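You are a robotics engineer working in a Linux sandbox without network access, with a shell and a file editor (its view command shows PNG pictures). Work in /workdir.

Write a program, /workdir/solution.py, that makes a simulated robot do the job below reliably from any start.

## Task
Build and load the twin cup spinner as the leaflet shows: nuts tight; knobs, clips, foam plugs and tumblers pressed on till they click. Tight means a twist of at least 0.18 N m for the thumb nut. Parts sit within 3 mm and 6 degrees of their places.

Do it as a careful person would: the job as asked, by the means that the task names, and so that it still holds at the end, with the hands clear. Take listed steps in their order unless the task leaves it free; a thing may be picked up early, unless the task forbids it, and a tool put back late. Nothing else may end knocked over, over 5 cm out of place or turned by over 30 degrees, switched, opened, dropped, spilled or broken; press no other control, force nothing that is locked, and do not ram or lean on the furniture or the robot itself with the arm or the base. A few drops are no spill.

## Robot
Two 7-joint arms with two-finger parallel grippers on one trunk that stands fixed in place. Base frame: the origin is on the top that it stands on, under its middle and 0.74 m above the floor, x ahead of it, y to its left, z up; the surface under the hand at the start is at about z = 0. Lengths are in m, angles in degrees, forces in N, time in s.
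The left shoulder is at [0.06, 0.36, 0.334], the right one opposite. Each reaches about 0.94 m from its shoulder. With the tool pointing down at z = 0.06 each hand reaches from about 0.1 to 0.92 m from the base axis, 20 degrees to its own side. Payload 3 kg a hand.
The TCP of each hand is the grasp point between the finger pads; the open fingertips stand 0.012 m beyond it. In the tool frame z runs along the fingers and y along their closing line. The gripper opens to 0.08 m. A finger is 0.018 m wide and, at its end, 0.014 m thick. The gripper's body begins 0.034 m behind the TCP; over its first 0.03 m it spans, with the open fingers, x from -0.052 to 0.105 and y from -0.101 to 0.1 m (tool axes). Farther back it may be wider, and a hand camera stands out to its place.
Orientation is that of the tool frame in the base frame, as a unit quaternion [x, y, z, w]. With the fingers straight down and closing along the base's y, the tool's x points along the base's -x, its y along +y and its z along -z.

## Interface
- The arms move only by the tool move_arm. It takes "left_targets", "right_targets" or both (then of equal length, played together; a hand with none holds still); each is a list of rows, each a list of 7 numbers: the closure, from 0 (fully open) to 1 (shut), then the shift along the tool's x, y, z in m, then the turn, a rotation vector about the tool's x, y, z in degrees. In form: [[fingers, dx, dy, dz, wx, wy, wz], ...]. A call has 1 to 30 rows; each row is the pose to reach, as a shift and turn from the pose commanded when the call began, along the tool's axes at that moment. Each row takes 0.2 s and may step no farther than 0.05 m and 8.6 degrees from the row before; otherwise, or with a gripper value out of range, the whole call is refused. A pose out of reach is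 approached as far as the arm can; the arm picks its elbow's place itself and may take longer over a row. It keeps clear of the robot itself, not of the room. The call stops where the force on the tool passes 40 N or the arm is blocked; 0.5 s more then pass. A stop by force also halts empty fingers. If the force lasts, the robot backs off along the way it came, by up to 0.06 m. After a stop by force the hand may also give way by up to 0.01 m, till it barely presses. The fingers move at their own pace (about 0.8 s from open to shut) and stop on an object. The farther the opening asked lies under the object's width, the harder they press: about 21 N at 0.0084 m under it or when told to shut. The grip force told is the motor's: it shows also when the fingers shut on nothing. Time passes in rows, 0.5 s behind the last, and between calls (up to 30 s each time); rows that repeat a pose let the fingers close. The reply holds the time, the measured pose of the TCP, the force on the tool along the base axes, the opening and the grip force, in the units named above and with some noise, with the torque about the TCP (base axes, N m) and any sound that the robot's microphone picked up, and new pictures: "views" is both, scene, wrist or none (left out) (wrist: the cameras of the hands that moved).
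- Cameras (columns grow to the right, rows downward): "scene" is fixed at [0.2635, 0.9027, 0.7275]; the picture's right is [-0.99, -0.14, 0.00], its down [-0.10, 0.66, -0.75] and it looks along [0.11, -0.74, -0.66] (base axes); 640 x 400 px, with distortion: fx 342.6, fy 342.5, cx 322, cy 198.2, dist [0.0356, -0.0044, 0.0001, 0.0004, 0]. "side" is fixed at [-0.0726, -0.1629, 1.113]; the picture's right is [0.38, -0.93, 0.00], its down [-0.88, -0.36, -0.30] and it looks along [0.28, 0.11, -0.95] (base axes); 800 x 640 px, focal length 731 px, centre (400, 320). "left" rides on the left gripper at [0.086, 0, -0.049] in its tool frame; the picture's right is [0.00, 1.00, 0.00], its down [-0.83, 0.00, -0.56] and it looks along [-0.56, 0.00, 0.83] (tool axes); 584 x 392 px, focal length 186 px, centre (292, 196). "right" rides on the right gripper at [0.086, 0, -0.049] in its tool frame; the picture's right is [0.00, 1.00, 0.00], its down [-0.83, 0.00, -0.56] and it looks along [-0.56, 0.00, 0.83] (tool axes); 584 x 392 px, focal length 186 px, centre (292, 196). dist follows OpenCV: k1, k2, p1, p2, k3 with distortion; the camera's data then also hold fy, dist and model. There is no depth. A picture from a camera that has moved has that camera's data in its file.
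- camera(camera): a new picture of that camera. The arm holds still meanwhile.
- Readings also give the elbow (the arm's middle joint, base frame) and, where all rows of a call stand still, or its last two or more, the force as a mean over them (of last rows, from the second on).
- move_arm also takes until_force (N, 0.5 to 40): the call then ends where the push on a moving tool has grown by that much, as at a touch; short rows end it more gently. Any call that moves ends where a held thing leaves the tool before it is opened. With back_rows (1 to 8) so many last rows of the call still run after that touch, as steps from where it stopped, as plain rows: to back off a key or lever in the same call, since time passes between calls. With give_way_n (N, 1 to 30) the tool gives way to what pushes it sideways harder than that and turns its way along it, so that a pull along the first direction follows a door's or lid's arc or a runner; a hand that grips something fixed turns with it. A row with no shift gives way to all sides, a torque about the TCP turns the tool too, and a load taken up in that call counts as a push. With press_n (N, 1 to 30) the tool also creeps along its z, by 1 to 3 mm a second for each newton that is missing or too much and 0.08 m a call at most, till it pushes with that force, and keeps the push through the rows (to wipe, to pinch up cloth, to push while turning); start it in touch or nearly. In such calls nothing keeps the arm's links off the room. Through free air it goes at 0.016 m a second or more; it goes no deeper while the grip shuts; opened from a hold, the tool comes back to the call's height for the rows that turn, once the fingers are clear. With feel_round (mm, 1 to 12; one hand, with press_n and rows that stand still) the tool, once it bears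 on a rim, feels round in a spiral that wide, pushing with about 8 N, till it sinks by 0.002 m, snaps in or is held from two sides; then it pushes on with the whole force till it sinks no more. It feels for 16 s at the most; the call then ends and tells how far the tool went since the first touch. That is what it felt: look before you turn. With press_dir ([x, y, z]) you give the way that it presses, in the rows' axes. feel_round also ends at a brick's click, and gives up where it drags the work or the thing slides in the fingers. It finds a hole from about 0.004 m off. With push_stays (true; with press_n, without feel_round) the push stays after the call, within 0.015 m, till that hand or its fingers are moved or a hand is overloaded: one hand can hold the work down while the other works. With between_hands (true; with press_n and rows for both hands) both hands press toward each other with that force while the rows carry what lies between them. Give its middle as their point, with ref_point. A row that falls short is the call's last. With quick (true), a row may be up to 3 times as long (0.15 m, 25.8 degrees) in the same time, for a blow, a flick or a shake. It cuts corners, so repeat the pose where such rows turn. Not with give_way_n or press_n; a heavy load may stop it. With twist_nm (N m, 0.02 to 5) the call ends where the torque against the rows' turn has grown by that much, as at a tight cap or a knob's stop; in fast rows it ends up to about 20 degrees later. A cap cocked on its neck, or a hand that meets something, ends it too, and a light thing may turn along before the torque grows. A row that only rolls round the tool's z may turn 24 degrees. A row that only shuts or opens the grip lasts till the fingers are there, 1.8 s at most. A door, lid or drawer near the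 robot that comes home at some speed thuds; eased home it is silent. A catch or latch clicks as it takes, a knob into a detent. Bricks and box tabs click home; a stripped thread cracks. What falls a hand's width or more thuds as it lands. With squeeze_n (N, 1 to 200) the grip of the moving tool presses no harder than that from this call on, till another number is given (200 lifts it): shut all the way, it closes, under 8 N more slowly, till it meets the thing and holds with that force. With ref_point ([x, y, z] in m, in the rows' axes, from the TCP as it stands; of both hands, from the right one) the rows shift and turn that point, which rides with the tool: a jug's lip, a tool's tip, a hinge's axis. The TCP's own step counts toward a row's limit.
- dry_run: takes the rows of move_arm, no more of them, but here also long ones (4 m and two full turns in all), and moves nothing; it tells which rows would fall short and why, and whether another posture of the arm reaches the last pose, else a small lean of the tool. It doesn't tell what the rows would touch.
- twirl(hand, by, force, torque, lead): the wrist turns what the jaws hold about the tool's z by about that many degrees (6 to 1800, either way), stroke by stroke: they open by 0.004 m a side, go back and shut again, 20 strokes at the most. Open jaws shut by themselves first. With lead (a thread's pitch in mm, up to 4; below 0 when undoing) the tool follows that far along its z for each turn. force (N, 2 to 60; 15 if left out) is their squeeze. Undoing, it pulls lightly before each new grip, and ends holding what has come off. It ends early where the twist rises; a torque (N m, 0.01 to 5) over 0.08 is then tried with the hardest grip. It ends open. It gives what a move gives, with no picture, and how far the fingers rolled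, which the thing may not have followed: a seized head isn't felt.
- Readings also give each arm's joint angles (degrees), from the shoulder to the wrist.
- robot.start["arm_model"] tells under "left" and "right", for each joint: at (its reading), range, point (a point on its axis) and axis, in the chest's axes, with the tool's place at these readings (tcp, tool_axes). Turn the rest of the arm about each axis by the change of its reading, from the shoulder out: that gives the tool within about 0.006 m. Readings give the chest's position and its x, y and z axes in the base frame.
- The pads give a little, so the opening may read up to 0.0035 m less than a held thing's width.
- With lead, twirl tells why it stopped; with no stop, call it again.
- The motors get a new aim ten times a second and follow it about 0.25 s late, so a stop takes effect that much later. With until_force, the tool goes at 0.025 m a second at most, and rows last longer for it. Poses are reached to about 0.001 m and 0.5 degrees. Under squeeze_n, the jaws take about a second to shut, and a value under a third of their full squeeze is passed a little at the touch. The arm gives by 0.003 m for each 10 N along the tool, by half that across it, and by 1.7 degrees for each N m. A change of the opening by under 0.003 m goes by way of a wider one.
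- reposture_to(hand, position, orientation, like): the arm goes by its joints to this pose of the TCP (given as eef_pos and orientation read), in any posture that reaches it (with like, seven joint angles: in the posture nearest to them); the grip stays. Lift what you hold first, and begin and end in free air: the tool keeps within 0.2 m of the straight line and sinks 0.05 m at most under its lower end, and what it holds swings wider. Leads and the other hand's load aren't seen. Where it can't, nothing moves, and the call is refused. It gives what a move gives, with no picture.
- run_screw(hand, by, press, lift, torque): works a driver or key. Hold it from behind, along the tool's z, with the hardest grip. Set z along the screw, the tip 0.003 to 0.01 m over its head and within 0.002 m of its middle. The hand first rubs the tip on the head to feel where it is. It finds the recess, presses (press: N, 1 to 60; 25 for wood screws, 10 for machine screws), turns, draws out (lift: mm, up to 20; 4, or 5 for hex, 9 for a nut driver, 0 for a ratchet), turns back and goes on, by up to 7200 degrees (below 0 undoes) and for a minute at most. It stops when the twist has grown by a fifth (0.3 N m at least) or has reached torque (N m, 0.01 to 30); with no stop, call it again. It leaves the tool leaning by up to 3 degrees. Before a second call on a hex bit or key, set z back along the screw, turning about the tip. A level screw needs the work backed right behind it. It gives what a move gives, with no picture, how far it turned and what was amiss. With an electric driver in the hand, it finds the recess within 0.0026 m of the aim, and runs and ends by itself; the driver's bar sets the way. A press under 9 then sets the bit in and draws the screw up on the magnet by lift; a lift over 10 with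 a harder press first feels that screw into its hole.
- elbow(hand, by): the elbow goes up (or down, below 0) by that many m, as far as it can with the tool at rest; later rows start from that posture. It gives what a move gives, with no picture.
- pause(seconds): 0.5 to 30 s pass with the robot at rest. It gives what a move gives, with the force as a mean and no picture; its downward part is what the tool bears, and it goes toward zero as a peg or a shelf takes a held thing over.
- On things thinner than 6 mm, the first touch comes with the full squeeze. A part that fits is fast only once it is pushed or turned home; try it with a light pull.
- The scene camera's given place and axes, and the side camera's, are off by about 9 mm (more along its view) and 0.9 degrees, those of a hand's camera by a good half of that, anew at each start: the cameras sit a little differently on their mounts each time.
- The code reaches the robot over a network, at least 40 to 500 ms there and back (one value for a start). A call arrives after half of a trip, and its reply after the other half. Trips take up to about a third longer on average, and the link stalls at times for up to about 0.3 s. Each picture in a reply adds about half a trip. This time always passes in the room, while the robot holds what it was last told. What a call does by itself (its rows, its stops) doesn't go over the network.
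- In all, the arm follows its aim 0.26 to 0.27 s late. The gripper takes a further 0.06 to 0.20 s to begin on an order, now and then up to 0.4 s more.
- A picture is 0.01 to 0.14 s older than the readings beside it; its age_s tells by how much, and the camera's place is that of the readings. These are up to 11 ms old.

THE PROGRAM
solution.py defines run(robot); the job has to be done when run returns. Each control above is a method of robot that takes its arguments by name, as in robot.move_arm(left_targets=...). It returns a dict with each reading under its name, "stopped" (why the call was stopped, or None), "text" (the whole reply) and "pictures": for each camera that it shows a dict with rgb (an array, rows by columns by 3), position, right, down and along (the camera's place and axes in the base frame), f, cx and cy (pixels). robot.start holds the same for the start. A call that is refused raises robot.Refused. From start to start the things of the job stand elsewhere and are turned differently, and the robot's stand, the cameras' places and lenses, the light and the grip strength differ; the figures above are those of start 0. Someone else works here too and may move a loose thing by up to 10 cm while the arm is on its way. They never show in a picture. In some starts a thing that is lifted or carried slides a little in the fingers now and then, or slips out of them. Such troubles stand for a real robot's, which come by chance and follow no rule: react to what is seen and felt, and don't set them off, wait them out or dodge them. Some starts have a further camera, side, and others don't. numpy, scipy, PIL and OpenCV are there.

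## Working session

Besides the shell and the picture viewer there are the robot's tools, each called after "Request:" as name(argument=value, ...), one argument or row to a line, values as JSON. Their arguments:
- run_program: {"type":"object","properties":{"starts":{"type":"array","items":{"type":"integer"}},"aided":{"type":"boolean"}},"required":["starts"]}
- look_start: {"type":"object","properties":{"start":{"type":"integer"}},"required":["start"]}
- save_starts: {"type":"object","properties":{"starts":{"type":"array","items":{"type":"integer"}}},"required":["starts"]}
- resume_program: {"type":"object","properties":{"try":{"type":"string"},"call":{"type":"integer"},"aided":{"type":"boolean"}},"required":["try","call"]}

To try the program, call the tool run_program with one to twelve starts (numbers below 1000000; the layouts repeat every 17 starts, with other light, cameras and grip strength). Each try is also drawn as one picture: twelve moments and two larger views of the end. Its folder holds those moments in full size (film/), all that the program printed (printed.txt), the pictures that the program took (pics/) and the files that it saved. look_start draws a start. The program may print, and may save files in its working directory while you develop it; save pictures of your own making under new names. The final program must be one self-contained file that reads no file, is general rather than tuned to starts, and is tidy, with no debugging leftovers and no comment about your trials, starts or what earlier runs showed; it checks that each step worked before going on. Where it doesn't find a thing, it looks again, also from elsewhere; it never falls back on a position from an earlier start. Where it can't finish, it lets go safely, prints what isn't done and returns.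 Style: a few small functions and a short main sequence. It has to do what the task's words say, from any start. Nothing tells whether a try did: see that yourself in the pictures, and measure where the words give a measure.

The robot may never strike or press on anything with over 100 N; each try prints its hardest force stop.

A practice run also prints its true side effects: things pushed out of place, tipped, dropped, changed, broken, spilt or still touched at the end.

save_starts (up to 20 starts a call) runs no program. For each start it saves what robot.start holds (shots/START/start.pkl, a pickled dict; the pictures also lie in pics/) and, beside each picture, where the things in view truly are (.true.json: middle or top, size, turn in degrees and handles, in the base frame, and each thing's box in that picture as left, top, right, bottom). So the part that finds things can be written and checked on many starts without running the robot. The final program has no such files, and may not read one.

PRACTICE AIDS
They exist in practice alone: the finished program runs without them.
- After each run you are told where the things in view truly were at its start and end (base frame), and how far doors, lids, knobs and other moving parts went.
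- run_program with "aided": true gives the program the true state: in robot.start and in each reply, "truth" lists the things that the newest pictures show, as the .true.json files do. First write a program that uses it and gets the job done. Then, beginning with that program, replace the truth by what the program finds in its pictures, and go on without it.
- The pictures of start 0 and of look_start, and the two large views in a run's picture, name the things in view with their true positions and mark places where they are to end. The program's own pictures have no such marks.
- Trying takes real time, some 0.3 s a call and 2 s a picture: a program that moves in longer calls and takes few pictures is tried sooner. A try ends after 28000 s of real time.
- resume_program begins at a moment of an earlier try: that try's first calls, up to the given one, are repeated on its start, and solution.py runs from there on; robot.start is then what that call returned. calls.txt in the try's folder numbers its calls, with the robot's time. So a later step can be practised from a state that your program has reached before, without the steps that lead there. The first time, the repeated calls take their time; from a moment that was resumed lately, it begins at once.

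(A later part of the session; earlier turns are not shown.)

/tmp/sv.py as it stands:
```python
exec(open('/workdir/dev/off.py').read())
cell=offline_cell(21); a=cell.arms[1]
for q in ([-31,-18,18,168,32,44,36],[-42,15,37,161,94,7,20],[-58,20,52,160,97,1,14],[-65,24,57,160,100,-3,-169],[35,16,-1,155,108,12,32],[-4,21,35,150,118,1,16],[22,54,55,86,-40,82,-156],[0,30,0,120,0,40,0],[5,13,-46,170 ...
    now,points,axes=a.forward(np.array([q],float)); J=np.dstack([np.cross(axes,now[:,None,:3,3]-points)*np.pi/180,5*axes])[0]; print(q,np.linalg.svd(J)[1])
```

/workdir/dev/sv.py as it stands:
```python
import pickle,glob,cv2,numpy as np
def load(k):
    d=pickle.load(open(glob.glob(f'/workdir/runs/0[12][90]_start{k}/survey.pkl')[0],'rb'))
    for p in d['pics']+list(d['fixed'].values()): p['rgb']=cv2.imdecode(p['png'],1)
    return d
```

```bash
cd /workdir; cat src/80_skills.py
```

```text
# ---------------------------------------------------------------- handling the parts

def misfit(part, first, second):
    """How far (mm) and by what angle two poses of a part differ; a round part's own turn doesn't count."""
    step = inv(first) @ second
    turn = np.degrees(np.arccos(min(step[2, 2], 1))) if part.kind.folds == ROUND else norm(turn_of(step))
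    return np.array([norm(apply(step, part.shape.centre) - part.shape.centre), turn])


def others(cell, *but):
    return [part for part in cell.parts if part not in but and not part.astray]


def refit(thing, picture, hiders, play):
    """Fits a thing anew and returns how well, and the fit. A small change is taken up by half, a large one if plain."""
    before, trials = thing.pose, []
    for reaches, handicap in (((3, 2, 1.5), 0), ((9, 6, 4, 2.5, 1.5), 0.04)):
        trials.append((fit(thing, [picture], play, hiders, reaches) - handicap, thing.pose))
        thing.pose = before
    found, seen = max(trials, key=lambda trial: trial[0])
    if found > 0.25:
        after = raised(seen, (before - seen)[2, 3])
        thing.pose = blend(before, after, 0.5 if (misfit(thing, before, after) < (2, 2)).all() else 1)
    return found, Thing(thing.name, thing.shape, seen)


def spot(cell, part, picture):
    """Fits a loose part anew, and marks it as astray if it doesn't show."""
    before, hiders = part.pose, others(cell, part)
    score = likeness(refit(part, picture, hiders, (8, 8, 0.7, 0, 0, 8))[1], [picture], hiders)
    if score is not None and score < 0.4 * part.kind.likeness:
        part.pose, part.astray = before, True
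        raise Trouble(f'the {part.name} is not where it was')


def locate_plate(cell, picture):
    """Fits the plate anew, and marks it as astray if it doesn't show."""
    before = cell.plate.pose
    if 0 < refit(cell.plate, picture, others(cell), (4, 4, 0.7, 0, 0, 2))[0] < 0.36:
        cell.plate.pose, cell.plate.astray = before, True
        raise Trouble('the plate is not where it was')


def imprint(picture, load):
    """The edges of a load that show plainly: their points in the tool's frame, and what to multiply the grain by."""
    seen = Thing(load.name, load.shape, load.pose)
    fit(seen, [picture], (1, 1, 1, 0, 0, 1), reaches=(4, 2))
    points, pixels, normals = picture.outline(seen.shape, seen.pose)
    pixels += picture.edge_offsets(pixels, normals, 2.5)[0][:, None] * normals
    local = apply(inv(picture.camera), points)
    local[:, :2] = (pixels - picture.middle) / picture.focal * local[:, 2:]
    plain = np.flatnonzero((picture.sample(picture.grain, pixels) * facing(normals)).real > 0.4)
    plain = plain[::len(plain) // 120 + 1]
    return apply(picture.arm.mount, local[plain]), facing(normals[plain])


def find_slide(picture, points, facings):
    """The slide in the fingers that best explains the picture; none unless one is plainly better than none."""
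    def match(slides):
        pixels = picture.project(apply(picture.tool @ slides, points))
        return (picture.sample(picture.grain, pixels) * facings).real.sum(-1) / (len(points) + 5)

    shifts = np.array([pose((x, 0, z)) for x in np.arange(-24, 24.1, 0.8) for z in np.arange(-4, 30, 0.8)])
    best, doubts = (match(np.eye(4)) + 0.15, np.eye(4)), shifts[:, :3, 3] @ picture.tool[:3, :3].T * (0.02, 0.02, 0.005)
    for pitch in np.arange(-18, 18.1, 0.75) if best[0] < 0.75 else ():
        scores = match(shifts @ pose(turn=pitch * Y)) - norm(doubts, axis=1) - 0.012 * abs(pitch)
        best = max(best, (scores.max(), shifts[scores.argmax()] @ pose(turn=pitch * Y)), key=lambda entry: entry[0])
    return best[1]


def check_hold(arm, picture):
    """Follows the load if it has slid in the fingers; if far, it has to be put down and taken anew."""
    if abs(arm.gap - arm.held_gap) > 4:
        raise Trouble(f'the {arm.load.name} has left the fingers')
    points, facings = arm.imprint
    slide = find_slide(picture, points, facings)
    arm.hold, arm.imprint = slide @ arm.hold, (apply(slide, points), facings)
    arm.load.pose = picture.tool @ arm.hold
    if norm(slide[:3, 3]) > 4 or norm(turn_of(slide)) > 4:
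        arm.misses += 1
        raise Trouble(f'the {arm.load.name} has slid in the fingers')


def approach(way):
    """Brings the hand to the start of a way, opened as far as needed if it is empty."""
    way.arm.attempts.append(way.path[3])
    if not way.arm.load:
        way.arm.jaws(way.gap)
    way.arm.go(way.posture, way.path[0])


def descend(arm, tool):
    """Goes on gently toward the work, noting the way back."""
    arm.trail.append(arm.pose)
    if not arm.slide(tool, until_force=4):
        raise Touch(f'the {arm.name} hand met something')


def back_out(arm):
    while arm.trail:
        arm.slide(arm.trail.pop())


def settle(arm, tool, direction):
    """Hops to and fro along a direction till the tool stands squarely on the line through this pose."""
    for _ in range(10):
        error = (tool - arm.pose)[:3, 3]
        along = error @ direction
        if norm(error - along * direction) < 0.5 and norm(turn_of(inv(arm.pose) @ tool)) < 0.5:
            return
        arm.checked(arm.play([pose((np.copysign(1.5, along) - along) * direction) @ tool]))


def push(arm, direction, force, seat, **options):
    """Presses along a direction till the tool sinks no more or is past its seat; tells whether a click was heard."""
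    clicked = False
    for _ in range(12):
        before = arm.pose
        rows = int(np.clip((seat - before)[:3, 3] @ direction / (0.4 * force), 0, 22)) + 6
        reply = arm.still(rows, press_n=force, press_dir=(direction @ before[:3, :3]).tolist(), **options)
        clicked |= bool(re.search('heard:.*(snap|click)', reply['text']))
        if reply['stopped'] or (arm.pose - before)[:3, 3] @ direction < 0.7 or (arm.pose - seat)[:3, 3] @ direction > 3:
            break
    return clicked


def close_on(way):
    """Shuts the fingers on a part, which they square up, and notes how they hold it."""
    arm, part = way.arm, way.part
    arm.checked(arm.jaws(0))
    if abs(arm.gap + 1 - way.grasp.width) > 3.5:
        arm.jaws(way.gap)
        part.astray = True
        raise Trouble(f'the fingers missed the {part.name}')
    slid = inv(arm.pose) @ part.pose @ way.grasp.tool
    arm.hold = pose(slid[:3, 3] * (1, 0, 1), turn_of(slid) * Y) @ inv(way.grasp.tool)
    arm.load, arm.held_gap, arm.misses = part, arm.gap, 0
    picture = look(arm)
    part.pose = picture.tool @ arm.hold
    arm.imprint = imprint(picture, part)


def grip(cell, way):
    """Gets hold of a loose part, steering by what the hand's camera shows."""
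    arm, part = way.arm, way.part
    part.pose = way.place
    approach(way)
    for height in (22, 0):
        spot(cell, part, look(arm))
        if (misfit(part, way.place, part.pose) > (6, 8)).any():
            raise Trouble(f'the {part.name} stands elsewhere')
        descend(arm, raised(part.pose @ way.grasp.tool, height))
    close_on(way)
    del arm.trail[1:]


def take(cell, way):
    grip(cell, way)
    back_out(way.arm)


def bring(cell, way, place=None):
    """Carries the load to where it meets its place on the plate, or else on the bench; returns the tool's seat."""
    arm = way.arm
    approach(way)
    for height in (22, 0, None):
        picture = look(arm)
        check_hold(arm, picture)
        if place is not None:
            locate_plate(cell, picture)
        seat = (way.path[-1] @ inv(way.grasp.tool) if place is None else cell.plate.pose @ place) @ inv(arm.hold)
        if norm((seat - way.path[-1])[:3, 3]) > 8 or norm(turn_of(inv(seat) @ way.path[-1])) > 6:
            raise Trouble(f'the way for the {way.part.name} has changed')
        if height is not None:
            descend(arm, raised(pose(way.entry) @ seat, height))
    return seat


def release(arm, gap):
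    arm.checked(arm.jaws(gap))
    arm.load.pose, arm.load = arm.pose @ arm.hold, None


def set_down(cell, way):
    """Lowers the load till the bench bears it, even if that is a little sooner than expected, and lets go."""
    arm = way.arm
    try:
        seat = bring(cell, way)
    except Touch:
        seat = way.path[-1]
        if (arm.pose - seat)[2, 3] > 35:
            raise
    push(arm, -Z, 3, raised(seat, -5))
    release(arm, way.gap)
    way.part.pose = pose((arm.pose - way.path[-1])[:3, 3] * (1, 1, 0)) @ way.place
    back_out(arm)


def wriggle(arm, direction, force, seat):
    """Rolls a square shank that bears on its socket to and fro under a push, at several heights, till it slips in."""
    def left():
        return (seat - arm.pose)[:3, 3] @ direction

    face = left()
    for rise, roll in itertools.product((0, 1.4, -1.4), (3, -3)):
        if left() < max(face - 6, 10):
            return
        start = raised(pose(-(face + 4) * direction) @ seat, rise)
        arm.slide(start)
        settle(arm, start, direction)
        push(arm, direction, force, seat)
        for _ in range(4):
            if left() > face - 6:
                tool = turn_about(arm.pose[:3, 3], roll * direction) @ arm.pose
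                arm.play([tool] * 5, press_n=force, press_dir=(direction @ arm.pose[:3, :3]).tolist())


def press_home(arm, kind, direction, seat):
    """Presses the load in, lightly at first and feeling round if it bears on a rim; tells whether it got to its depth."""
    clicked, keyed = push(arm, direction, 4, seat), isinstance(kind, ArmKind)
    if keyed:
        wriggle(arm, direction, 5, seat)
    for force, feels in ((kind.force, False), (kind.force, True), (2 * kind.force, False))[:1 if keyed else 3]:
        if (seat - arm.pose)[:3, 3] @ direction > -3:
            clicked |= push(arm, direction, force, seat, **({'feel_round': 4} if feels else {}))
        if abs((seat - arm.pose)[:3, 3] @ direction) < (4.5 if clicked or keyed else 1.8) and clicked >= kind.clicks:
            return True
    return False


def enter(cell, part, place):
    """Notes that a part sits in a place on the plate."""
    part.place, part.pose = place, cell.plate.pose @ place
    cell.plate.riders.append(part)


def fasten(cell, way, place):
    """Presses the load into its place on the plate and lets go once it sits there."""
    arm, part = way.arm, way.part
    if not press_home(arm, part.kind, -unit(way.entry), cell.plate.pose @ place @ inv(arm.hold)):
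        arm.hold = arm.hold @ turn_about(part.shape.centre, 180 * Y * part.maybe_reversed)
        raise Trouble(f'the {part.name} did not go home')
    release(arm, way.gap)
    enter(cell, part, place)
    back_out(arm)


def mount(cell, way):
    """Brings the load to its place on the plate and fastens it."""
    place = inv(cell.plate.pose) @ way.place
    settle(way.arm, pose(way.entry) @ bring(cell, way, place), -unit(way.entry))
    way.arm.trail.append(way.arm.pose)
    fasten(cell, way, place)


def push_on(cell, way, short):
    """Grips a part that is short of its place by so much, and fastens it."""
    place = inv(cell.plate.pose) @ way.place
    approach(way)
    locate_plate(cell, look(way.arm))
    for shift in (way.entry, short * unit(way.entry)):
        way.part.pose = pose(shift) @ cell.plate.pose @ place
        descend(way.arm, way.part.pose @ way.grasp.tool)
    close_on(way)
    fasten(cell, way, place)


def seated(cell, part, picture):
    """Whether a picture shows a part in its place on the plate."""
    locate_plate(cell, picture)
    seen, hiders = Thing(part.name, part.shape, part.pose), others(cell, part)
    fit(seen, [picture], (2, 2, 2, 2, 2, 2), hiders, (4, 3, 2))
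    plain = (likeness(seen, [picture], hiders) or 0) > 0.5 * part.kind.likeness
    return plain and (misfit(part, part.pose, seen.pose) < (3, 5)).all()


def confirm(cell, part):
    """Returns a fitted part once it is seen in its place, if need be from elsewhere."""
    if seated(cell, part, look(min(cell.arms, key=lambda arm: norm(arm.pose[:3, 3] - part.centre)))):
        return part
    if any(seated(cell, part, picture) for picture in views(cell.arms, part.centre * (1, 1, 0), AROUND, 3)):
        return part
    cell.plate.riders.remove(part)
    part.place, part.astray = None, True
    raise Trouble(f'the {part.name} is not in its place')


def wind(start, sweep, step):
    """Tool poses that turn clockwise about the upright through the TCP."""
    return between(start, turn_about(start[:3, 3], -sweep * Z) @ start, 25, step)


def regrip(arm, start, gap):
    """Opens, swings back to the start of a stroke and shuts on the nut."""
    if arm.gap < gap - 2:
        arm.jaws(gap)
    back = between(arm.pose, start, 25, 8.3)
    arm.checked(arm.play(back + [start], [arm.closure] * len(back) + [0.8]))
    if not 22 < arm.gap < 28:
        raise Trouble('the fingers missed the nut')


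def stroke(arm, start, sweep, gap):
    """Turns the nut on and lets go; tells whether it began to bind."""
    turns = wind(start, sweep, 8.3)
    reply = arm.play(turns + turns[-1:], [arm.closure] * len(turns) + [1 - gap / OPEN], start, twist_nm=0.7 * TIGHT)
    if 'torque grew' in (reply['stopped'] or ''):
        return True
    arm.checked(reply)
    return False


def cinch(arm, start, sweep):
    """Turns the nut on in small steps; tells whether the wrist felt the twist asked for."""
    turns = [start] + wind(start, min(sweep, 40), 4.5)
    return any(arm.checked(arm.play([after], start=before)) and arm.read('torque')[2] > TIGHT
               for before, after in zip(turns, turns[1:]))


def tighten(cell, nut):
    """Runs a nut down its stud, stroke by stroke, till it is tight; now and then the arm takes up its posture anew."""
    way, sweep = plan_strokes(cell, nut, pose(-NUT_TRAVEL * Z) @ nut.pose)
    arm, grip, binds = way.arm, inv(cell.plate.pose) @ way.place @ way.grasp.tool, False
    for count in range(int(600 * NUT_TRAVEL / sweep)):
        if count % 12 == 0:
            arm.jaws(way.gap)
            back_out(arm)
            approach(way)
            locate_plate(cell, look(arm))
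            start = cell.plate.pose @ grip
            descend(arm, start)
        regrip(arm, start, way.gap)
        if binds and cinch(arm, start, sweep):
            nut.place, nut.pose = pose(-NUT_TRAVEL * Z) @ nut.place, way.place
            return
        binds = not binds and stroke(arm, start, sweep, way.gap)
    raise Trouble('the nut does not get tight')


def hand_space():
    """Points in the plate's frame that hand and wrist take up in the usual grasps, grasp by grasp."""
    points = np.vstack([hand_points(40)[::9], cylinder(58, (-250, -130)).skin(45)])
    tools = [pose((x, lane, z), lane / 60 * yaw * Z) @ pose(turn=tilt * Y) @ axes_pose(0 * Z, -np.sign(tilt) * X, -Z)
             for lane in (-60, 60) for x, z, tilt, yaw in ((-170, 30, -36, 25), (-170, 30, -36, -10), (-170, 30, -36, -45),
                                                          (-15, 62, 15, 0), (100, 26, 15, 0), (230, 68, 45, 0))]
    return apply(np.array(tools), points)


def drag_options(cell, origin):
    """Drags by a stud that leave the hands more room and the plate near its first pose, the best first."""
    fixed = [thing for thing in cell.obstacles(cell.plate, *cell.parts) if thing.name != 'bench']
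    staying = [part for part in cell.parts if part.name not in ('motor', 'bridge', 'nut')]
    space, rim, options = hand_space(), PLATE.solids[0].outline(15)[0], []

    def want(place):
        points = apply(place, space)
        lacks = np.r_[25 - clearance(points, fixed), 8 - clearance(points[[0, 1, 2, 6, 7, 8]], staying)]
        return (np.maximum(lacks, 0) ** 2).sum() / 20

    now = want(cell.plate.pose)
    for stud, dx, dy in itertools.product(STUDS, range(-36, 37, 18), range(-72, 73, 9)) if now > 35 else ():
        shift = np.array([dx, dy, 0.0])
        turn = np.degrees(np.cross(stud, shift) / (DRAG_LEVER ** 2 + stud @ stud))
        place = cell.plate.pose @ pose(shift) @ turn_about(stud, turn)
        near = (misfit(cell.plate, origin, place) < (46, 17)).all()
        if near and clearance(apply(place, rim)[None], cell.standing(cell.plate))[0] > 5:
            options.append((want(place) + norm(shift) / 4 + (35 if stud[1] else 60), stud, place))
    return [option[1:] for option in sorted(options, key=lambda option: option[0]) if option[0] < now]


def drag_plate(cell, way, stud, goal):
    """Takes about half the plate's weight by a stud, draws it over the bench and finds it anew."""
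    arm, lift = way.arm, 7 if stud[1] else 4.5
    approach(way)
    locate_plate(cell, look(arm))
    descend(arm, cell.plate.pose @ way.grasp.tool)
    arm.checked(arm.jaws(0))
    before = arm.pose
    if arm.gap > 3:
        first, last = raised([before, goal @ way.grasp.tool], lift)
        arm.play(between(before, first, 4, 2) + between(first, last, 4, 2)[:26])
        arm.play([raised(arm.pose, -lift)], until_force=8)
    arm.jaws(way.gap)
    motion = arm.pose @ inv(before)
    motion = pose((arm.pose - before)[:3, 3] * (1, 1, 0)) @ turn_about(before[:3, 3], turn_of(motion) * Z)
    cell.plate.pose, arm.trail = motion @ cell.plate.pose, [motion @ arm.trail[0]]
    back_out(arm)
    picture = look(arm)
    trials = [Thing('plate', PLATE, cell.plate.pose @ turn_about(stud, turn * Z)) for turn in np.arange(-10, 10, 0.5)]
    cell.plate.pose = max(trials, key=lambda plate: likeness(plate, [picture], others(cell)) or 0).pose
    locate_plate(cell, picture)


def make_room(cell, origin):
    """Slides the bare plate a little, held by a stud, if it lies too near a base or the leaflet."""
    for _ in range(2):
        for stud, goal in drag_options(cell, origin)[:12]:
            holds = [grasp for closing in (X, Y) for rise, pitches in ((23, (-15, 0, 15)), (25, (-30, 30)))
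                     for grasp in grasps([stud + rise * Z], 6, closing, pitches)]
            way = plan_move(cell, *(Site(cell, cell.plate, holds, place) for place in (cell.plate.pose, goal)))[1]
            if way:
                drag_plate(cell, way, stud, goal)
                break
```

```bash
cd /workdir; cat dev/build.sh dev/wrap.py; cat dev/p1.py dev/pf.py; cat dev/topple.py
```

```text
#!/bin/bash
# build.sh [stop step] [run state]  -> dev solution.py ; build.sh final -> plain
cd /workdir; cat src/*.py > solution.py
if [ "$1" != final ]; then
  echo "STOP = ${1:-99}" >> solution.py
  if [ -n "$2" ]; then echo "RESUME = ('$2', '$3')" >> solution.py; python -c "
import pickle; s=pickle.load(open('runs/$2/state_$3.pkl','rb')); print('call', s['calls'], s['clock'])"; else echo "RESUME = None" >> solution.py; fi
  cat dev/wrap.py $EXTRA >> solution.py
fi
python -m py_compile solution.py


# ================= development wrapper =================
import pickle, time, traceback, builtins, glob, resource
np.set_printoptions(precision=1, suppress=True, linewidth=200, legacy='1.25')
G = globals(); LOG = open('log.txt', 'w'); LOOKS = []; S = dict(calls=0, cell=None, step=0, troubles=[], truth=None)
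def log(*a): builtins.print('%d %.0f' % (S['calls'], S['cell'].reading['clock'] if S['cell'] else 0), *a, file=LOG, flush=True)
def print(*a):
    log('PRINT', *a); S['troubles'].append('%d@%d ' % (S['step'], S['calls']) + ' '.join(map(str, a))[:150].replace('Trying again: the ', ''))
class Proxy:
    def __init__(s, r): s.r = r; s.start = r.start; s.Refused = r.Refused
    def __getattr__(s, n):
        def f(**k):
            out = getattr(s.r, n)(**k); S['calls'] += 1; S['truth'] = out.get('truth') or S['truth']
            h = re.findall('heard:.*', out.get('text', ''))
            if h or out.get('stopped'): log('  ~', n, *h, str(out.get('stopped'))[:110])
            if S.get('verbose') and n == 'move_arm' and 'press_n' in k:
                hand = 'left' if 'left_targets' in k else 'right'; rows = k[hand + '_targets']
                R = S['cell'].plate.pose; log('    >', len(rows), 'turn %.0f' % norm(rows[-1][4:]), 'at', apply(inv(R), 1000 * np.array(out[hand + '_eef_pos']))[0], 'F', np.array(out[hand + '_force']) @ R[:3, :3], 'T', (100 * np.array(out[hand + '_torque']) @ R[:3, :3]).round())
            return out
        return f
def wrap(name, before=None, after=None):
    f = G[name]
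    def g(*a, **k):
        c = before(*a, **k) if before else None
        try: out = f(*a, **k)
        except Trouble:
            if after and name in ('spot', 'locate_plate'): after(c, None, *a, **k)
            raise
        if after: after(c, out, *a, **k)
        return out
    G[name] = g
def dd(a, b): return '[%.1f %.1f %.1f/%.1f]' % (*(b - a)[:3, 3], turn_of(b @ inv(a))[2])
def tl(T): return int(round(np.degrees(np.arccos(np.clip(-T[2, 2], -1, 1))))) * (1 if T[2, 0] > 0 else -1)
def true_err(p):
    n = dict(arm='collar', plate='base plate').get(p.name.split()[-1], p.name.split()[-1]); c = p.centre
    t = [1000 * np.array(t['centre']) - c for t in S['truth'] or [] if n in t['name']]
    return 'true[%.1f %.1f %.1f]' % tuple(min(t, key=norm)) if t and min(map(norm, t)) < 110 else ''
def a_look(c, p, arm):
    cell = arm.cell; LOOKS.append(dict(call=S['calls'], arm=arm.name, tool=arm.pose, gap=arm.gap, mount=arm.mount, q=arm.posture, plate=cell.plate.pose, load=arm.load and arm.load.name, hold=arm.hold,
        parts=[(t.name, t.pose, t.place is not None, t.astray, t is arm.load) for t in cell.parts]))
wrap('look', None, a_look)
def a_spot(c, o, cell, part, pic, *a):
    s = likeness(S['seen'], [pic], others(cell, part)); log('  spot', part.name, dd(c, part.pose), 'like', s and round(s, 2), 'fit', dd(c, S['seen'].pose), true_err(part))
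wrap('spot', lambda cell, part, *a: part.pose, a_spot)
wrap('locate_plate', lambda cell, *a: cell.plate.pose, lambda c, o, cell, *a: log('  plate', dd(c, cell.plate.pose), 'fit', dd(c, S['seen'].pose), 'found %.2f' % S['found'], true_err(cell.plate)))
def a_fit(c, o, thing, *a, **k): S['found'] = o; S['fit'] = (c, thing.pose)
wrap('refit', None, lambda c, o, *a: S.update(seen=o[1]))
wrap('fit', lambda thing, *a, **k: thing.pose, a_fit)
def a_hold(c, o, arm, pic):
    pts, fa = arm.imprint; m = lambda h: (pic.sample(pic.grain, pic.project(apply(pic.tool @ h @ inv(arm.hold), pts))) * fa).real.sum() / (len(pts) + 5)
    log('  hold %d %.2f gap %.1f' % (len(pts), m(arm.hold), arm.gap), true_err(arm.load))
    if not np.allclose(c, arm.hold): M = arm.hold @ inv(c); print('slid', arm.load.name, M[:3, 3], turn_of(M)[1].round(1), 'was %.2f' % m(c))
wrap('check_hold', lambda arm, pic: arm.hold, a_hold)
wrap('likeness', None, lambda c, o, t, *a: S.update(like=(o, t.pose)))
wrap('seated', None, lambda c, o, cell, p, pic: log('  seated', o, p.name, dd(p.pose, S['like'][1]), misfit(p, p.pose, S['like'][1]), S['like'][0] and round(S['like'][0], 2), true_err(p)))
def a_push(c, o, arm, d, f, seat, **k):
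    e = (seat - arm.pose)[:3, 3]; R = S['cell'].plate.pose[:3, :3]
    log('  push', f, k or '', 'left %.1f' % (e @ d), 'side', (e - d * (e @ d)) @ R, 'F', arm.read('force') @ R, 'T', (100 * arm.read('torque') @ R).round(), 'CLICK' if o else '')
wrap('push', None, a_push)
def wy(w): return '%s %s cost %d tilt %d gap %d width %d at %s' % (w.part.name, w.arm.name, w.cost, tl(w.path[0]), w.gap, w.grasp.width, w.grasp.tool[:3, 3])
wrap('take', lambda cell, w: log('take', wy(w)), lambda c, o, cell, w: log('  taken gap %.1f' % w.arm.gap, 'grip', w.arm.read('grasp_force'), 'F', w.arm.read('force'), 'slid', (w.arm.hold @ w.grasp.tool)[:3, 3]))
wrap('mount', lambda cell, w, *a: log('mount', wy(w)), lambda c, o, cell, w, *a: log('  mounted'))
wrap('push_on', lambda cell, w, s: log('push_on', wy(w), 'short %.1f' % s))
wrap('find_stray', None, lambda c, o, cell, p, *a: log('  stray %.2f' % o[0], o[1] is not None and (apply(o[1], p.shape.centre)[0], turn_of(o[1]))))
wrap('wriggle', lambda *a: S.update(verbose=1), lambda *a: S.update(verbose=0))
wrap('set_down', lambda cell, w: log('set_down', wy(w), w.place[:3, 3]))
wrap('plan_strokes', None, lambda c, o, *a: log('strokes', wy(o[0]), 'sweep', o[1]))
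wrap('regrip', None, lambda c, o, arm, *a: LOG.write('[0.0 %.1f F%.0f]' % (arm.gap, norm(arm.read('force')))))
wrap('cinch', lambda *a: S['calls'], lambda c, o, arm, *a: log('  cinch', o, S['calls'] - c, arm.read('torque')[2].round(2).item(), 'F', arm.read('force'), arm.posture.round()))
wrap('seek', lambda cell, p: log('seek', p.name, p.centre), lambda c, o, cell, p: log('  found', p.centre, turn_of(p.pose), true_err(p)))
wrap('find_walls', None, lambda c, o, cell, *a: log('walls', cell.room['back'].pose[0, 3].round(), cell.room['side'].pose[1, 3].round()))
wrap('find_plate', None, lambda c, o, cell: log('plate', cell.plate.pose[:2, 3], turn_of(cell.plate.pose), true_err(cell.plate)))
wrap('calibrate', None, lambda c, o, cell, p: log('calibrated', len(p), cell.plate.pose[:3, 3], turn_of(cell.plate.pose), true_err(cell.plate), *[np.r_[(inv(CAMERA) @ a.mount)[:3, 3], turn_of(inv(CAMERA) @ a.mount)] for a in cell.arms]))
wrap('search', None, lambda c, o, shape, *a, **k: o and log('<%s %s>' % (next((n for n, v in KINDS.items() if v.shape is shape), ''), ' '.join('%.2f' % t.score for t in o))))
wrap('drag_plate', lambda cell, w, stud, goal: log('drag', wy(w), dd(cell.plate.pose, goal)))
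_slide = Arm.slide
def slide(arm, tool, *a, **k):
    q0, t0 = arm.posture, arm.pose
    try: return _slide(arm, tool, *a, **k)
    except Trouble as t:
        if 'short' in str(t):
            st = inv(arm.pose) @ tool; txt = arm.cell.robot.dry_run(**{arm.name + '_targets': [[arm.closure, *(st[:3, 3] / 1000), *turn_of(st)]]})['text']
            log('  SHORT by', (tool - arm.pose)[:3, 3], turn_of(st), 'of', (tool - t0)[:3, 3], 'q', q0.round(), arm.posture.round(), 'F', arm.read('force'), re.sub(r'.*?\(row', '', txt)[:110])
        raise
Arm.slide = slide
def state(cell):
    return dict(calls=S['calls'], step=S['step'], clock=cell.reading['clock'], start={k: v for k, v in S['start'].items() if k not in ('pictures', 'truth')}, plate=cell.plate.pose,
        room={k: (t.name, t.pose) for k, t in cell.room.items()}, parts=[(p.name, p.pose, p.place, p.astray) for p in cell.parts], arms=[(a.mount, a.home, a.closure, a.posture) for a in cell.arms])
def b_persist(cell, action, *a):
    if action.__name__ == 'install': S['step'] += 1
    pickle.dump(state(cell), open('state_%02d%s.pkl' % (S['step'], 't' if action.__name__ == 'tighten' else ''), 'wb')); pickle.dump(LOOKS, open('looks.pkl', 'wb'))
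    log('== step', S['step'], action.__name__, a[0] if a and isinstance(a[0], str) else '', 'cpu %.0f' % time.process_time())
    if S['step'] > STOP: raise KeyboardInterrupt
wrap('persist', b_persist)
def restore(cell, st):
    cell.plate.pose = st['plate']; shapes = dict(wall=Shape(Solid((8, 2000), 2000, (0, 2000))), leaflet=LEAFLET_STAND, rack=RACK)
    cell.room = {k: Thing(n, shapes[n], p) for k, (n, p) in st['room'].items()}; cell.parts = [Part(p[0]) for p in st['parts']]
    for p, (_, *v) in zip(cell.parts, st['parts']): p.pose, p.place, p.astray = v
    cell.plate.riders = [p for p in cell.parts if p.place is not None]
    for a, v in zip(cell.arms, st['arms']): a.mount, a.home, a.closure = v[:3]
import fcntl, ctypes, gc
def gated(f):
    def g(*a):
        for k in itertools.cycle(range(4)):
            lock = open('/tmp/slot%d' % k, 'w')
            try: fcntl.flock(lock, fcntl.LOCK_EX | fcntl.LOCK_NB); break
            except OSError: lock.close(); __import__('select').select([], [], [], 0.3)
        try: return f(*a)
        finally: gc.collect(); ctypes.CDLL('libc.so.6').malloc_trim(0); lock.close()
    return g
survey, seek = gated(survey), gated(seek)
final_run = run
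def run(robot):
    proxy = Proxy(robot); S['start'] = robot.start; init = Cell.__init__
    if RESUME and robot.start['clock'] > 5:
        st = pickle.load(open('/workdir/runs/%s/state_%s.pkl' % RESUME, 'rb')); S['start'] = st['start']; proxy.start = {**st['start'], **robot.start}
        builtins.print('resumed, posture off by', [abs(v[3] - robot.start[h + '_joint angles']).max().round() for v, h in zip(st['arms'], ('left', 'right')) if len(v) > 3])
        skip = max(st['step'] - 1, 0); S['calls'], S['step'] = st['calls'], skip; steps = leaflet_steps()
        def resumed(cell):
            restore(cell, st); G['leaflet_steps'] = lambda: steps
            if RESUME[1].endswith('t'):
                S['step'] += 1; persist(cell, tighten, min((p for p in cell.parts if p.place is not None), key=lambda p: norm((p.place - steps[skip][1])[:3, 3]))); del steps[0]
            del steps[:skip]
        G['survey'] = resumed; G['leaflet_steps'] = lambda: steps
        if st['step']: G['make_room'] = G['free_corners'] = lambda *a: None
    def cell_init(s, r): init(s, r); S['cell'] = s
    Cell.__init__ = cell_init
    try: final_run(proxy)
    except KeyboardInterrupt: pass
    except Exception: log(traceback.format_exc()); builtins.print(traceback.format_exc()[-500:])
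    pickle.dump(LOOKS, open('looks.pkl', 'wb'))
    builtins.print('step', S['step'], 'cpu %.0f' % time.process_time(), 'MB %d' % (resource.getrusage(0).ru_maxrss / 1e3), '|', ' | '.join(S['troubles'])[-700:])
exec(open('/workdir/dev/off.py').read())
for k in eval(sys.argv[1]):
    cell=offline_cell(k); t0=time.time(); out=[]
    def drag_plate(cell,way,stud,goal): out.append('DRAG %s %d'%((goal-cell.plate.pose)[:2,3].round(),yaw_of(goal)-yaw_of(cell.plate.pose))); cell.plate.pose=goal
    if len(sys.argv)<3: make_room(cell,cell.plate.pose)
    fixed=[t for t in cell.obstacles(cell.plate,*cell.parts) if t.name!='bench']; staying=[p for p in cell.parts if p.name not in('motor','bridge','nut')]
    if len(sys.argv)>2: sp=apply(cell.plate.pose,hand_space()); print(clearance(sp,fixed).round(),clearance(sp[[0,1,2,6,7,8]],staying).round())
    for name,place in leaflet_steps():
        goal=cell.plate.pose@place; entry=cell.plate.pose[:3,:3]@KINDS[name].entry; n=name.split()[-1][:3]
        for _ in range(4):
            try: a,b,final=plan_pick(cell,[p for p in cell.parts if p.name==name and p.place is None],goal,entry)
            except Trouble: out.append(n+' NONE'); p=[p for p in cell.parts if p.name==name and p.place is None][0]; break
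            p=a.part; p.pose=b.place; out.append('%s %s%d %d/%d%s'%(p.name.split()[-1][:3],a.arm.name[0],a.cost+b.cost,tilt(a.path[0]),tilt(b.path[0]),'' if final else ' REL'))
            if final: break
        else: out.append(n+' NONE4'); p=[p for p in cell.parts if p.name==name and p.place is None][0]
        p.pose=goal; p.place=place
        if name=='nut':
            try: w,s=plan_strokes(cell,p,pose(-6.7*Z)@goal); out[-1]+=' s%d %s%d %d'%(s,w.arm.name[0],w.cost,tilt(w.path[0]))
            except Trouble: out[-1]+=' NOSTROKE'
    print(k,round(time.time()-t0),'|'.join(out),flush=True)
import sys,re
for l in sys.stdin:
    P=l.strip().split('|'); print(P[0],[p for p in P[1:] if 'NO' in p or 'REL' in p or re.search(r's(15|30)|[lr](1[6-9]|[23]\d)\d',p)] if len(P)>5 else '')
"""planner test for fallen parts: topple.py start steps"""
exec(open('/workdir/dev/off.py').read())
k=int(sys.argv[1]); rng=np.random.default_rng(k)
for step in eval(sys.argv[2]):
    name,place=leaflet_steps()[step-1]
    for ri,rest in enumerate(KINDS[name].rests):
      if ri==(1 if 'arm' in name else 0): continue
      for where in ('bench','plate'):
        cell=state_cell('036_start%d'%k,'%02d'%step,k%17); part=[p for p in cell.parts if p.name==name and p.place is None][0]
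        goal=cell.plate.pose@place; entry=cell.plate.pose[:3,:3]@part.kind.entry
        for _ in range(3000):
            c=(rng.uniform(-170,170),rng.uniform(-90,90),7) if where=='plate' else (rng.uniform(-420,420),rng.uniform(-140,120),0)
            T=cell.plate.pose@pose(c,rng.uniform(0,360)*Z)@pose(-apply(rest,part.shape.centre)[0]*(1,1,0))@rest
            if clearance(apply(raised(T,1),part.shape.skin)[None],cell.standing(part))[0]>0.5: break
        else: continue
        part.pose=T; t0=time.time(); out=[]
        for _ in range(5):
            try: a,b,final=plan_pick(cell,[part],goal,entry)
            except Trouble: out.append('NONE'); break
            a.part.pose=b.place; out.append('%s%s%d %d/%d>%d'%('' if a.part is part else a.part.name+' ',a.arm.name[0],a.cost+b.cost,tilt(a.path[0]),tilt(b.path[0]),np.degrees(np.arccos(b.place[2,2].clip(-1,1)))))
            if final: break
        print(step,name,turn_of(rest).round(),where,np.round(c[:2]),'%ds'%(time.time()-t0),' | '.join(out),flush=True)
```

```bash
cd /workdir; export OMP_NUM_THREADS=1; cat dev/off.py | head -60; (python dev/p1.py "range(17,26)" > /tmp/p1a 2>&1 &) ; python dev/p1.py "range(26,34)" > /tmp/p1b 2>&1; sleep 20; cat /tmp/p1a /tmp/p1b | python dev/pf.py
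```

```text
"""offline helpers"""
import sys,glob,pickle,time,os
sys.path.insert(0,'/workdir/dev')
for f in sorted(glob.glob('/workdir/src/*.py')): exec(compile(open(f).read(),f,'exec'))
exec(open('/workdir/dev/fake.py').read())
import sv
from mont import mont
np.set_printoptions(precision=2,suppress=True,linewidth=170)
class Stub:
    def __init__(s,name): s.name=name; s.mount=CAMERA
def old_survey(k,cal=True):
    d=sv.load(k); arms={h:Stub(h) for h in('left','right')}; pics=[]
    for p in d['pics']:
        a=arms[p['hand']]; a.pose=p['tool']; a.gap=p['gap']; P=Picture(a,p); P.tag=p['tag']; pics.append(P)
    if cal and os.path.exists('/workdir/dev/cal.pkl'):
        c=pickle.load(open('/workdir/dev/cal.pkl','rb'))[k]
        for h in arms: arms[h].mount=c[h]
        d['plate']=c['plate']
    return d,arms,pics
SH={'spinner base plate':PLATE,'support bridge':BRIDGE,'spinner motor':MOTOR,'bearing saddle':SADDLE,'drip tray':TRAY,'pink collar arm':ARMS['pink'],'green collar arm':ARMS['green'],'speed knob':KNOB,'keeper clip':CLIP,'pink foam plug':PLUGS['pink'],'black skinny tumbler':TUMBLERS['black']}
def true_things(truth):
    out=[]
    for t in truth:
        n=t['name']; x,y,z=1000*np.array(t['centre']); yaw=t['yaw']
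        if 'collar' in n: yaw+=90 if 'pink' in n else -90
        out.append(Thing(n,SH[n],pose((x,y,27 if 'collar' in n else 0),yaw*Z)))
    return out
def yaw_of(T): return np.degrees(np.arctan2(T[1,0],T[0,0]))
def draw(P,things,k=1,crop=None,hiders=(),size=300):
    uv=np.vstack([P.outline(t.shape,t.pose,hiders)[1] for t in things]); im=(255*(P.rgb/255.)**.75).astype('u1')
    if crop is not None:
        c=(uv.min(0)+uv.max(0))/2; k=size/((uv.max(0)-uv.min(0)).max()+crop); o=size/2-k*c; sz=(size,size)
    else: o=np.array([k/2-.5]*2); sz=(int(584*k),int(392*k))
    im=cv2.warpAffine(im,np.array([[k,0,o[0]],[0,k,o[1]]]),sz,flags=cv2.INTER_CUBIC)
    for p in (uv*k+o).round().astype(int): cv2.circle(im,(int(p[0]),int(p[1])),0,(0,255,255),-1)
    return im
NAMES=dict(gplug='green plug',pplug='pink plug',btum='black tumbler',wtum='white tumbler',garm='green arm',parm='pink arm')
WALL={17:(-527,732),18:(-529,732),20:(-828,733),23:(-978,686),24:(-528,734),25:(-927,735),28:(-827,734),31:(-880,683),33:(-828,733)}
def offline_cell(k):
    r=Fake(k%17); cell=Cell(r); F=pickle.load(open(f'/workdir/dev/found{k}.pkl','rb'))
    side,back=WALL.get(k,(-1028,733)); cell.plate.pose=F[0][1]
    cell.room=dict(leaflet=Thing('leaflet',LEAFLET_STAND,F[1][1]),back=Thing('wall',Shape(Solid((back+10,2000),2000,(0,2000))),pose()),side=Thing('wall',Shape(Solid(2000,(-2000,side-10),(0,2000))),pose()))
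    cell.parts=[Part(NAMES.get(n,n)) for n,p in F[2:]]
    for q,(n,p) in zip(cell.parts,F[2:]): q.pose=p; q.astray=False
    if k==28: [p for p in cell.parts if p.name=='saddle'][1].pose=pose((570,39,0),-66*Z)
    A=[p for p in cell.parts if 'arm' in p.name]; R=A[0].pose.copy(); R[:3,3]=(A[0].pose[:3,3]+A[1].pose[:3,3])/2*(1,1,0); cell.room['rack']=Thing('rack',RACK,R)
    cell.choose_homes()
    for a in cell.arms: r.put(a.name,a.home)
    cell.reading=r.state
    return cell
def tilt(T): return int(np.degrees(np.arccos(np.clip(-T[2,2],-1,1)))+.5)*(1 if T[2,0]>0 else -1)
from PIL import Image
def run_looks(run):
    """pictures of a run, with stubs for arms"""
    L=pickle.load(open(f'/workdir/runs/{run}/looks.pkl','rb')); arms={h:Stub(h) for h in('left','right')}; out={}
    F=[f[:-4] for f in sorted(glob.glob(f'/workdir/runs/{run}/pics/*.png'),key=lambda f:int(os.path.basename(f).split('_')[0])) if not os.path.basename(f).startswith('000') and re.search('left|right',f[-10:])]
    if len(F)!=len(L): print('pics',len(F),'looks',len(L))
    for l,f in zip(L[::-1],F[::-1]) if len(F)>len(L) else zip(L,F):
        assert f.endswith(l['arm']),(f,l['arm'],l['call']); out[l['call']]=(l,f)
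    class Lazy(dict):
Still running in the background as job /tmp/bash_jobs.1000/2f48440d8aae (pid 9895).
```

```bash
cd /workdir; for s in 57 63 53 51 54 52; do echo "== $s"; grep -n -A7 "drag " runs/036_start$s/log.txt 2>/dev/null | cut -c1-170 | grep -v "step 1\|take\|spot" | head -16; done; ls runs | tail -14
```

```text
== 57
22:54 94 drag plate left cost 91 tilt -15 gap 22 width 6 at [-15.   0.  23.] [44.3 -6.3 0.0/-1.0]
23-64 138   SHORT by [-16.4 -10.3 -11.5] [-0.8 -1.8  2.5] of [-90.4 -53.7 -56.9] q [ 33.  72.  65.  62. -55.  86. -87.] [ 37.  80.  69.  60. -58.  79. -95.] F [-0.2  0.1 
24-64 138 PRINT Trying again: the left arm fell short
25:64 138 drag plate left cost 118 tilt 15 gap 22 width 6 at [-15.   0.  23.] [44.3 -6.3 0.0/-1.0]
26-72 154   SHORT by [-2.8 -1.5  1.4] [ 0.4  0.1 -3.3] of [-11.2  -3.9   2.6] q [ 38.  86.  74.  57. -64.  81.  70.] [ 38.  96.  91.  56. -81.  89.  82.] F [ 0.4 -0.2 -0.
27-72 154 PRINT Trying again: the left arm fell short
28:72 154 drag plate left cost 161 tilt -15 gap 22 width 6 at [-15.   0.  23.] [44.3 -6.3 0.0/-1.0]
29-81 170   SHORT by [-3.6  2.8 -8.5] [0.8 0.7 5.1] of [-11.2   9.5 -27. ] q [ 38.  86.  77.  56. -62.  80. -81.] [ 38.  96.  92.  56. -80.  89. -90.] F [ 0.  -0.7  0.4] 
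30-81 170 PRINT Trying again: the left arm fell short
31:81 170 drag plate right cost 151 tilt 0 gap 22 width 6 at [-15.   0.  23.] [44.3 -6.3 0.0/-1.0]
32-90 192   plate [0.4 -0.2 0.0/-0.0] fit [0.8 -0.4 0.6/-0.0] found 0.84 true[-0.2 0.3 0.0]
33-93 196   ~ move_arm stopped in row 11 (right hand): the held thing left the tool; the commanded pose is now the measured one
34-97 203   plate [0.0 0.0 0.0/0.0] fit [-1.0 0.1 0.3/0.4] found 0.29 true[-16.6 2.3 0.0]
35-97 203 PRINT Trying again: the plate is not where it was
36-97 203 seek plate [ 274.6 -385.3   10. ]
37-107 222 < 0.85>
== 63
22:54 84 drag plate right cost 12 tilt 15 gap 22 width 6 at [-170.   60.   23.] [-26.5 -18.8 0.0/4.0]
23-60 118   plate [0.3 -0.0 0.0/0.0] fit [0.5 -0.1 0.4/0.0] found 0.85 true[-0.3 0.3 0.0]
24-63 125   ~ move_arm stopped in row 10 (right hand): the force on the tool passed its limit at 40 N (the readings are from after th
25-64 128   ~ move_arm stopped in row 1 (right hand): the force on the tool changed by as much as was asked; the commanded pose now l
26-67 132   plate [-0.1 0.2 0.0/-0.1] fit [-0.2 0.3 0.5/-0.2] found 0.87 true[-0.2 0.9 0.0]
== 53
22:54 101 drag plate left cost 15 tilt 0 gap 22 width 6 at [-170.  -60.   23.] [-16.3 4.2 0.0/3.6]
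23-60 139   plate [-0.2 0.0 0.0/0.0] fit [-0.4 0.1 0.1/0.0] found 0.75 true[0.1 0.7 0.0]
24-64 150   ~ move_arm stopped in row 1 (left hand): the force on the tool changed by as much as was asked; the commanded pose now li
25-67 154   plate [0.4 0.2 0.0/0.0] fit [0.7 0.3 -0.1/0.1] found 0.75 true[0.9 0.7 0.0]
== 51
22:59 112 drag plate right cost -4 tilt -15 gap 22 width 6 at [-170.   60.   23.] [25.9 35.2 0.0/-1.9]
23-67 153   plate [0.2 -0.2 0.0/-0.1] fit [0.3 -0.3 -0.2/-0.2] found 0.84 true[-0.4 -0.3 0.0]
24-71 165   ~ move_arm stopped in row 1 (right hand): the force on the tool changed by as much as was asked; the commanded pose now l
25-74 169   plate [-4.7 -1.6 0.0/-1.2] fit [-4.7 -1.6 -0.2/-1.2] found 0.83 true[0.2 0.6 0.0]
== 54
22:52 84 drag plate right cost 16 tilt 0 gap 22 width 6 at [-170.   60.   23.] [-16.5 -1.1 0.0/3.6]
23-57 118   plate [-0.2 0.0 0.0/-0.0] fit [-0.5 0.1 -0.1/-0.0] found 0.73 true[-0.3 -0.2 0.0]
24-65 133   plate [-0.4 0.0 0.0/-0.1] fit [-0.7 0.1 -0.0/-0.3] found 0.75 true[-0.2 0.3 0.0]
== 52
22:55 107 drag plate right cost -7 tilt 0 gap 22 width 6 at [-170.   60.   23.] [43.5 -10.7 0.0/-11.4]
23-62 152   plate [0.2 0.0 0.0/0.0] fit [0.4 0.1 0.1/0.1] found 0.88 true[-0.5 -0.1 0.0]
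24-65 160   ~ move_arm stopped in row 15 (right hand): the held thing left the tool; the commanded pose is now the measured one
25-66 164   ~ move_arm stopped in row 1 (right hand): the force on the tool changed by as much as was asked; the commanded pose now l
26-69 169   plate [1.1 -1.4 0.0/2.4] fit [1.1 -1.4 0.0/2.4] found 0.87 true[-0.6 0.4 0.0]
27:69 169 drag plate left cost 32 tilt 30 gap 22 width 6 at [-170.   60.   25.] [20.8 -8.3 0.0/-5.7]
28-76 185   plate [-0.2 0.1 0.0/-0.1] fit [-0.4 0.2 -0.3/-0.2] found 0.72 true[-0.4 0.3 0.0]
29-80 196   ~ move_arm stopped in row 1 (left hand): the force on the tool changed by as much as was asked; the commanded pose now li
30-84 202   plate [0.6 0.6 0.0/0.2] fit [1.2 1.2 -0.2/0.3] found 0.71 true[1.0 0.6 0.0]
034_start50
035_start6
036_start51
036_start52
036_start53
036_start54
036_start57
036_start58
036_start59
036_start61
036_start62
036_start63
036_start64
036_start66
```

```bash
cd /workdir; sleep 30; cat /tmp/p1a /tmp/p1b | python dev/pf.py; pgrep -f p1.py
```

```text
17 71 DRAG [26. 35.] -1 ['mot l133 75/75 REL', 'nut l23 27/27 s30 l50 27', 'nut l74 54/54 s30 l146 36']
18 95 DRAG [ 43. -11.] -11 ['mot l132 60/60 REL', 'nut l57 27/27 REL']
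19 93 DRAG [-16.   4.] 3 ['arm r31 15/14 REL', 'cli l5 -15/-15 REL', 'cli r174 45/45']
20 73 DRAG [-16.  -1.] 3 ['tra r125 30/30 REL', 'arm r139 30/31 REL']
21 67 mot r24 30/30 ['nut r13 27/27 s30 r39 27', 'arm r44 15/14 REL']
22 77 DRAG [-2. 33.] -4 ['arm r34 30/29 REL', 'cli l0 0/0 REL', 'cli r169 45/45']
23 65 DRAG [44. -6.] 0 ['nut r46 18/18 s15 l42 -18', 'tra r106 30/30 REL', 'arm r69 0/-1 REL', 'arm r188 44/45', 'cli l21 -30/-30 REL', 'cli r252 45/45']
24 64 DRAG [-18.  28.] 3 ['mot l127 75/75 REL', 'nut l62 54/54 s30 l122 -27', 'kno l35 15/15 REL']
26 65 mot r34 45/45 ['nut r21 36/36 s30 l44 -27', 'arm r85 15/14 REL']
27 73 mot l2 0/0 ['tra r23 15/15 REL', 'arm r17 15/14 REL', 'cli r200 45/45']
28 103 mot r15 15/15 ['cli r34 0/0 REL', 'cli l4 15/15 REL', 'plu r32 30/30 REL', 'tra r109 45/45 REL', 'arm r72 30/29 REL']
29 90 DRAG [-27. -19.] 3 ['arm r25 15/14 REL', 'cli r33 30/30 REL', 'cli r168 45/45']
30 63 mot r46 45/45 ['arm r32 15/14 REL', 'cli l7 -15/-15 REL', 'cli r183 45/45']
31 98 DRAG [20. 10.] -4 ['nut l43 54/48 REL', 'tra r79 30/30 REL', 'tra r174 30/30 REL', 'tra r56 30/30 REL', 'arm r36 15/14 REL', 'arm r36 15/14 REL']
32 57 DRAG [-27.  34.] 1 ['nut l55 18/18 s30 l51 0', 'arm r70 0/-1 REL', 'cli l207 45/45']
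33 55 mot r14 0/0 ['tra r184 30/30 REL', 'arm r35 30/29 REL']
9900
```

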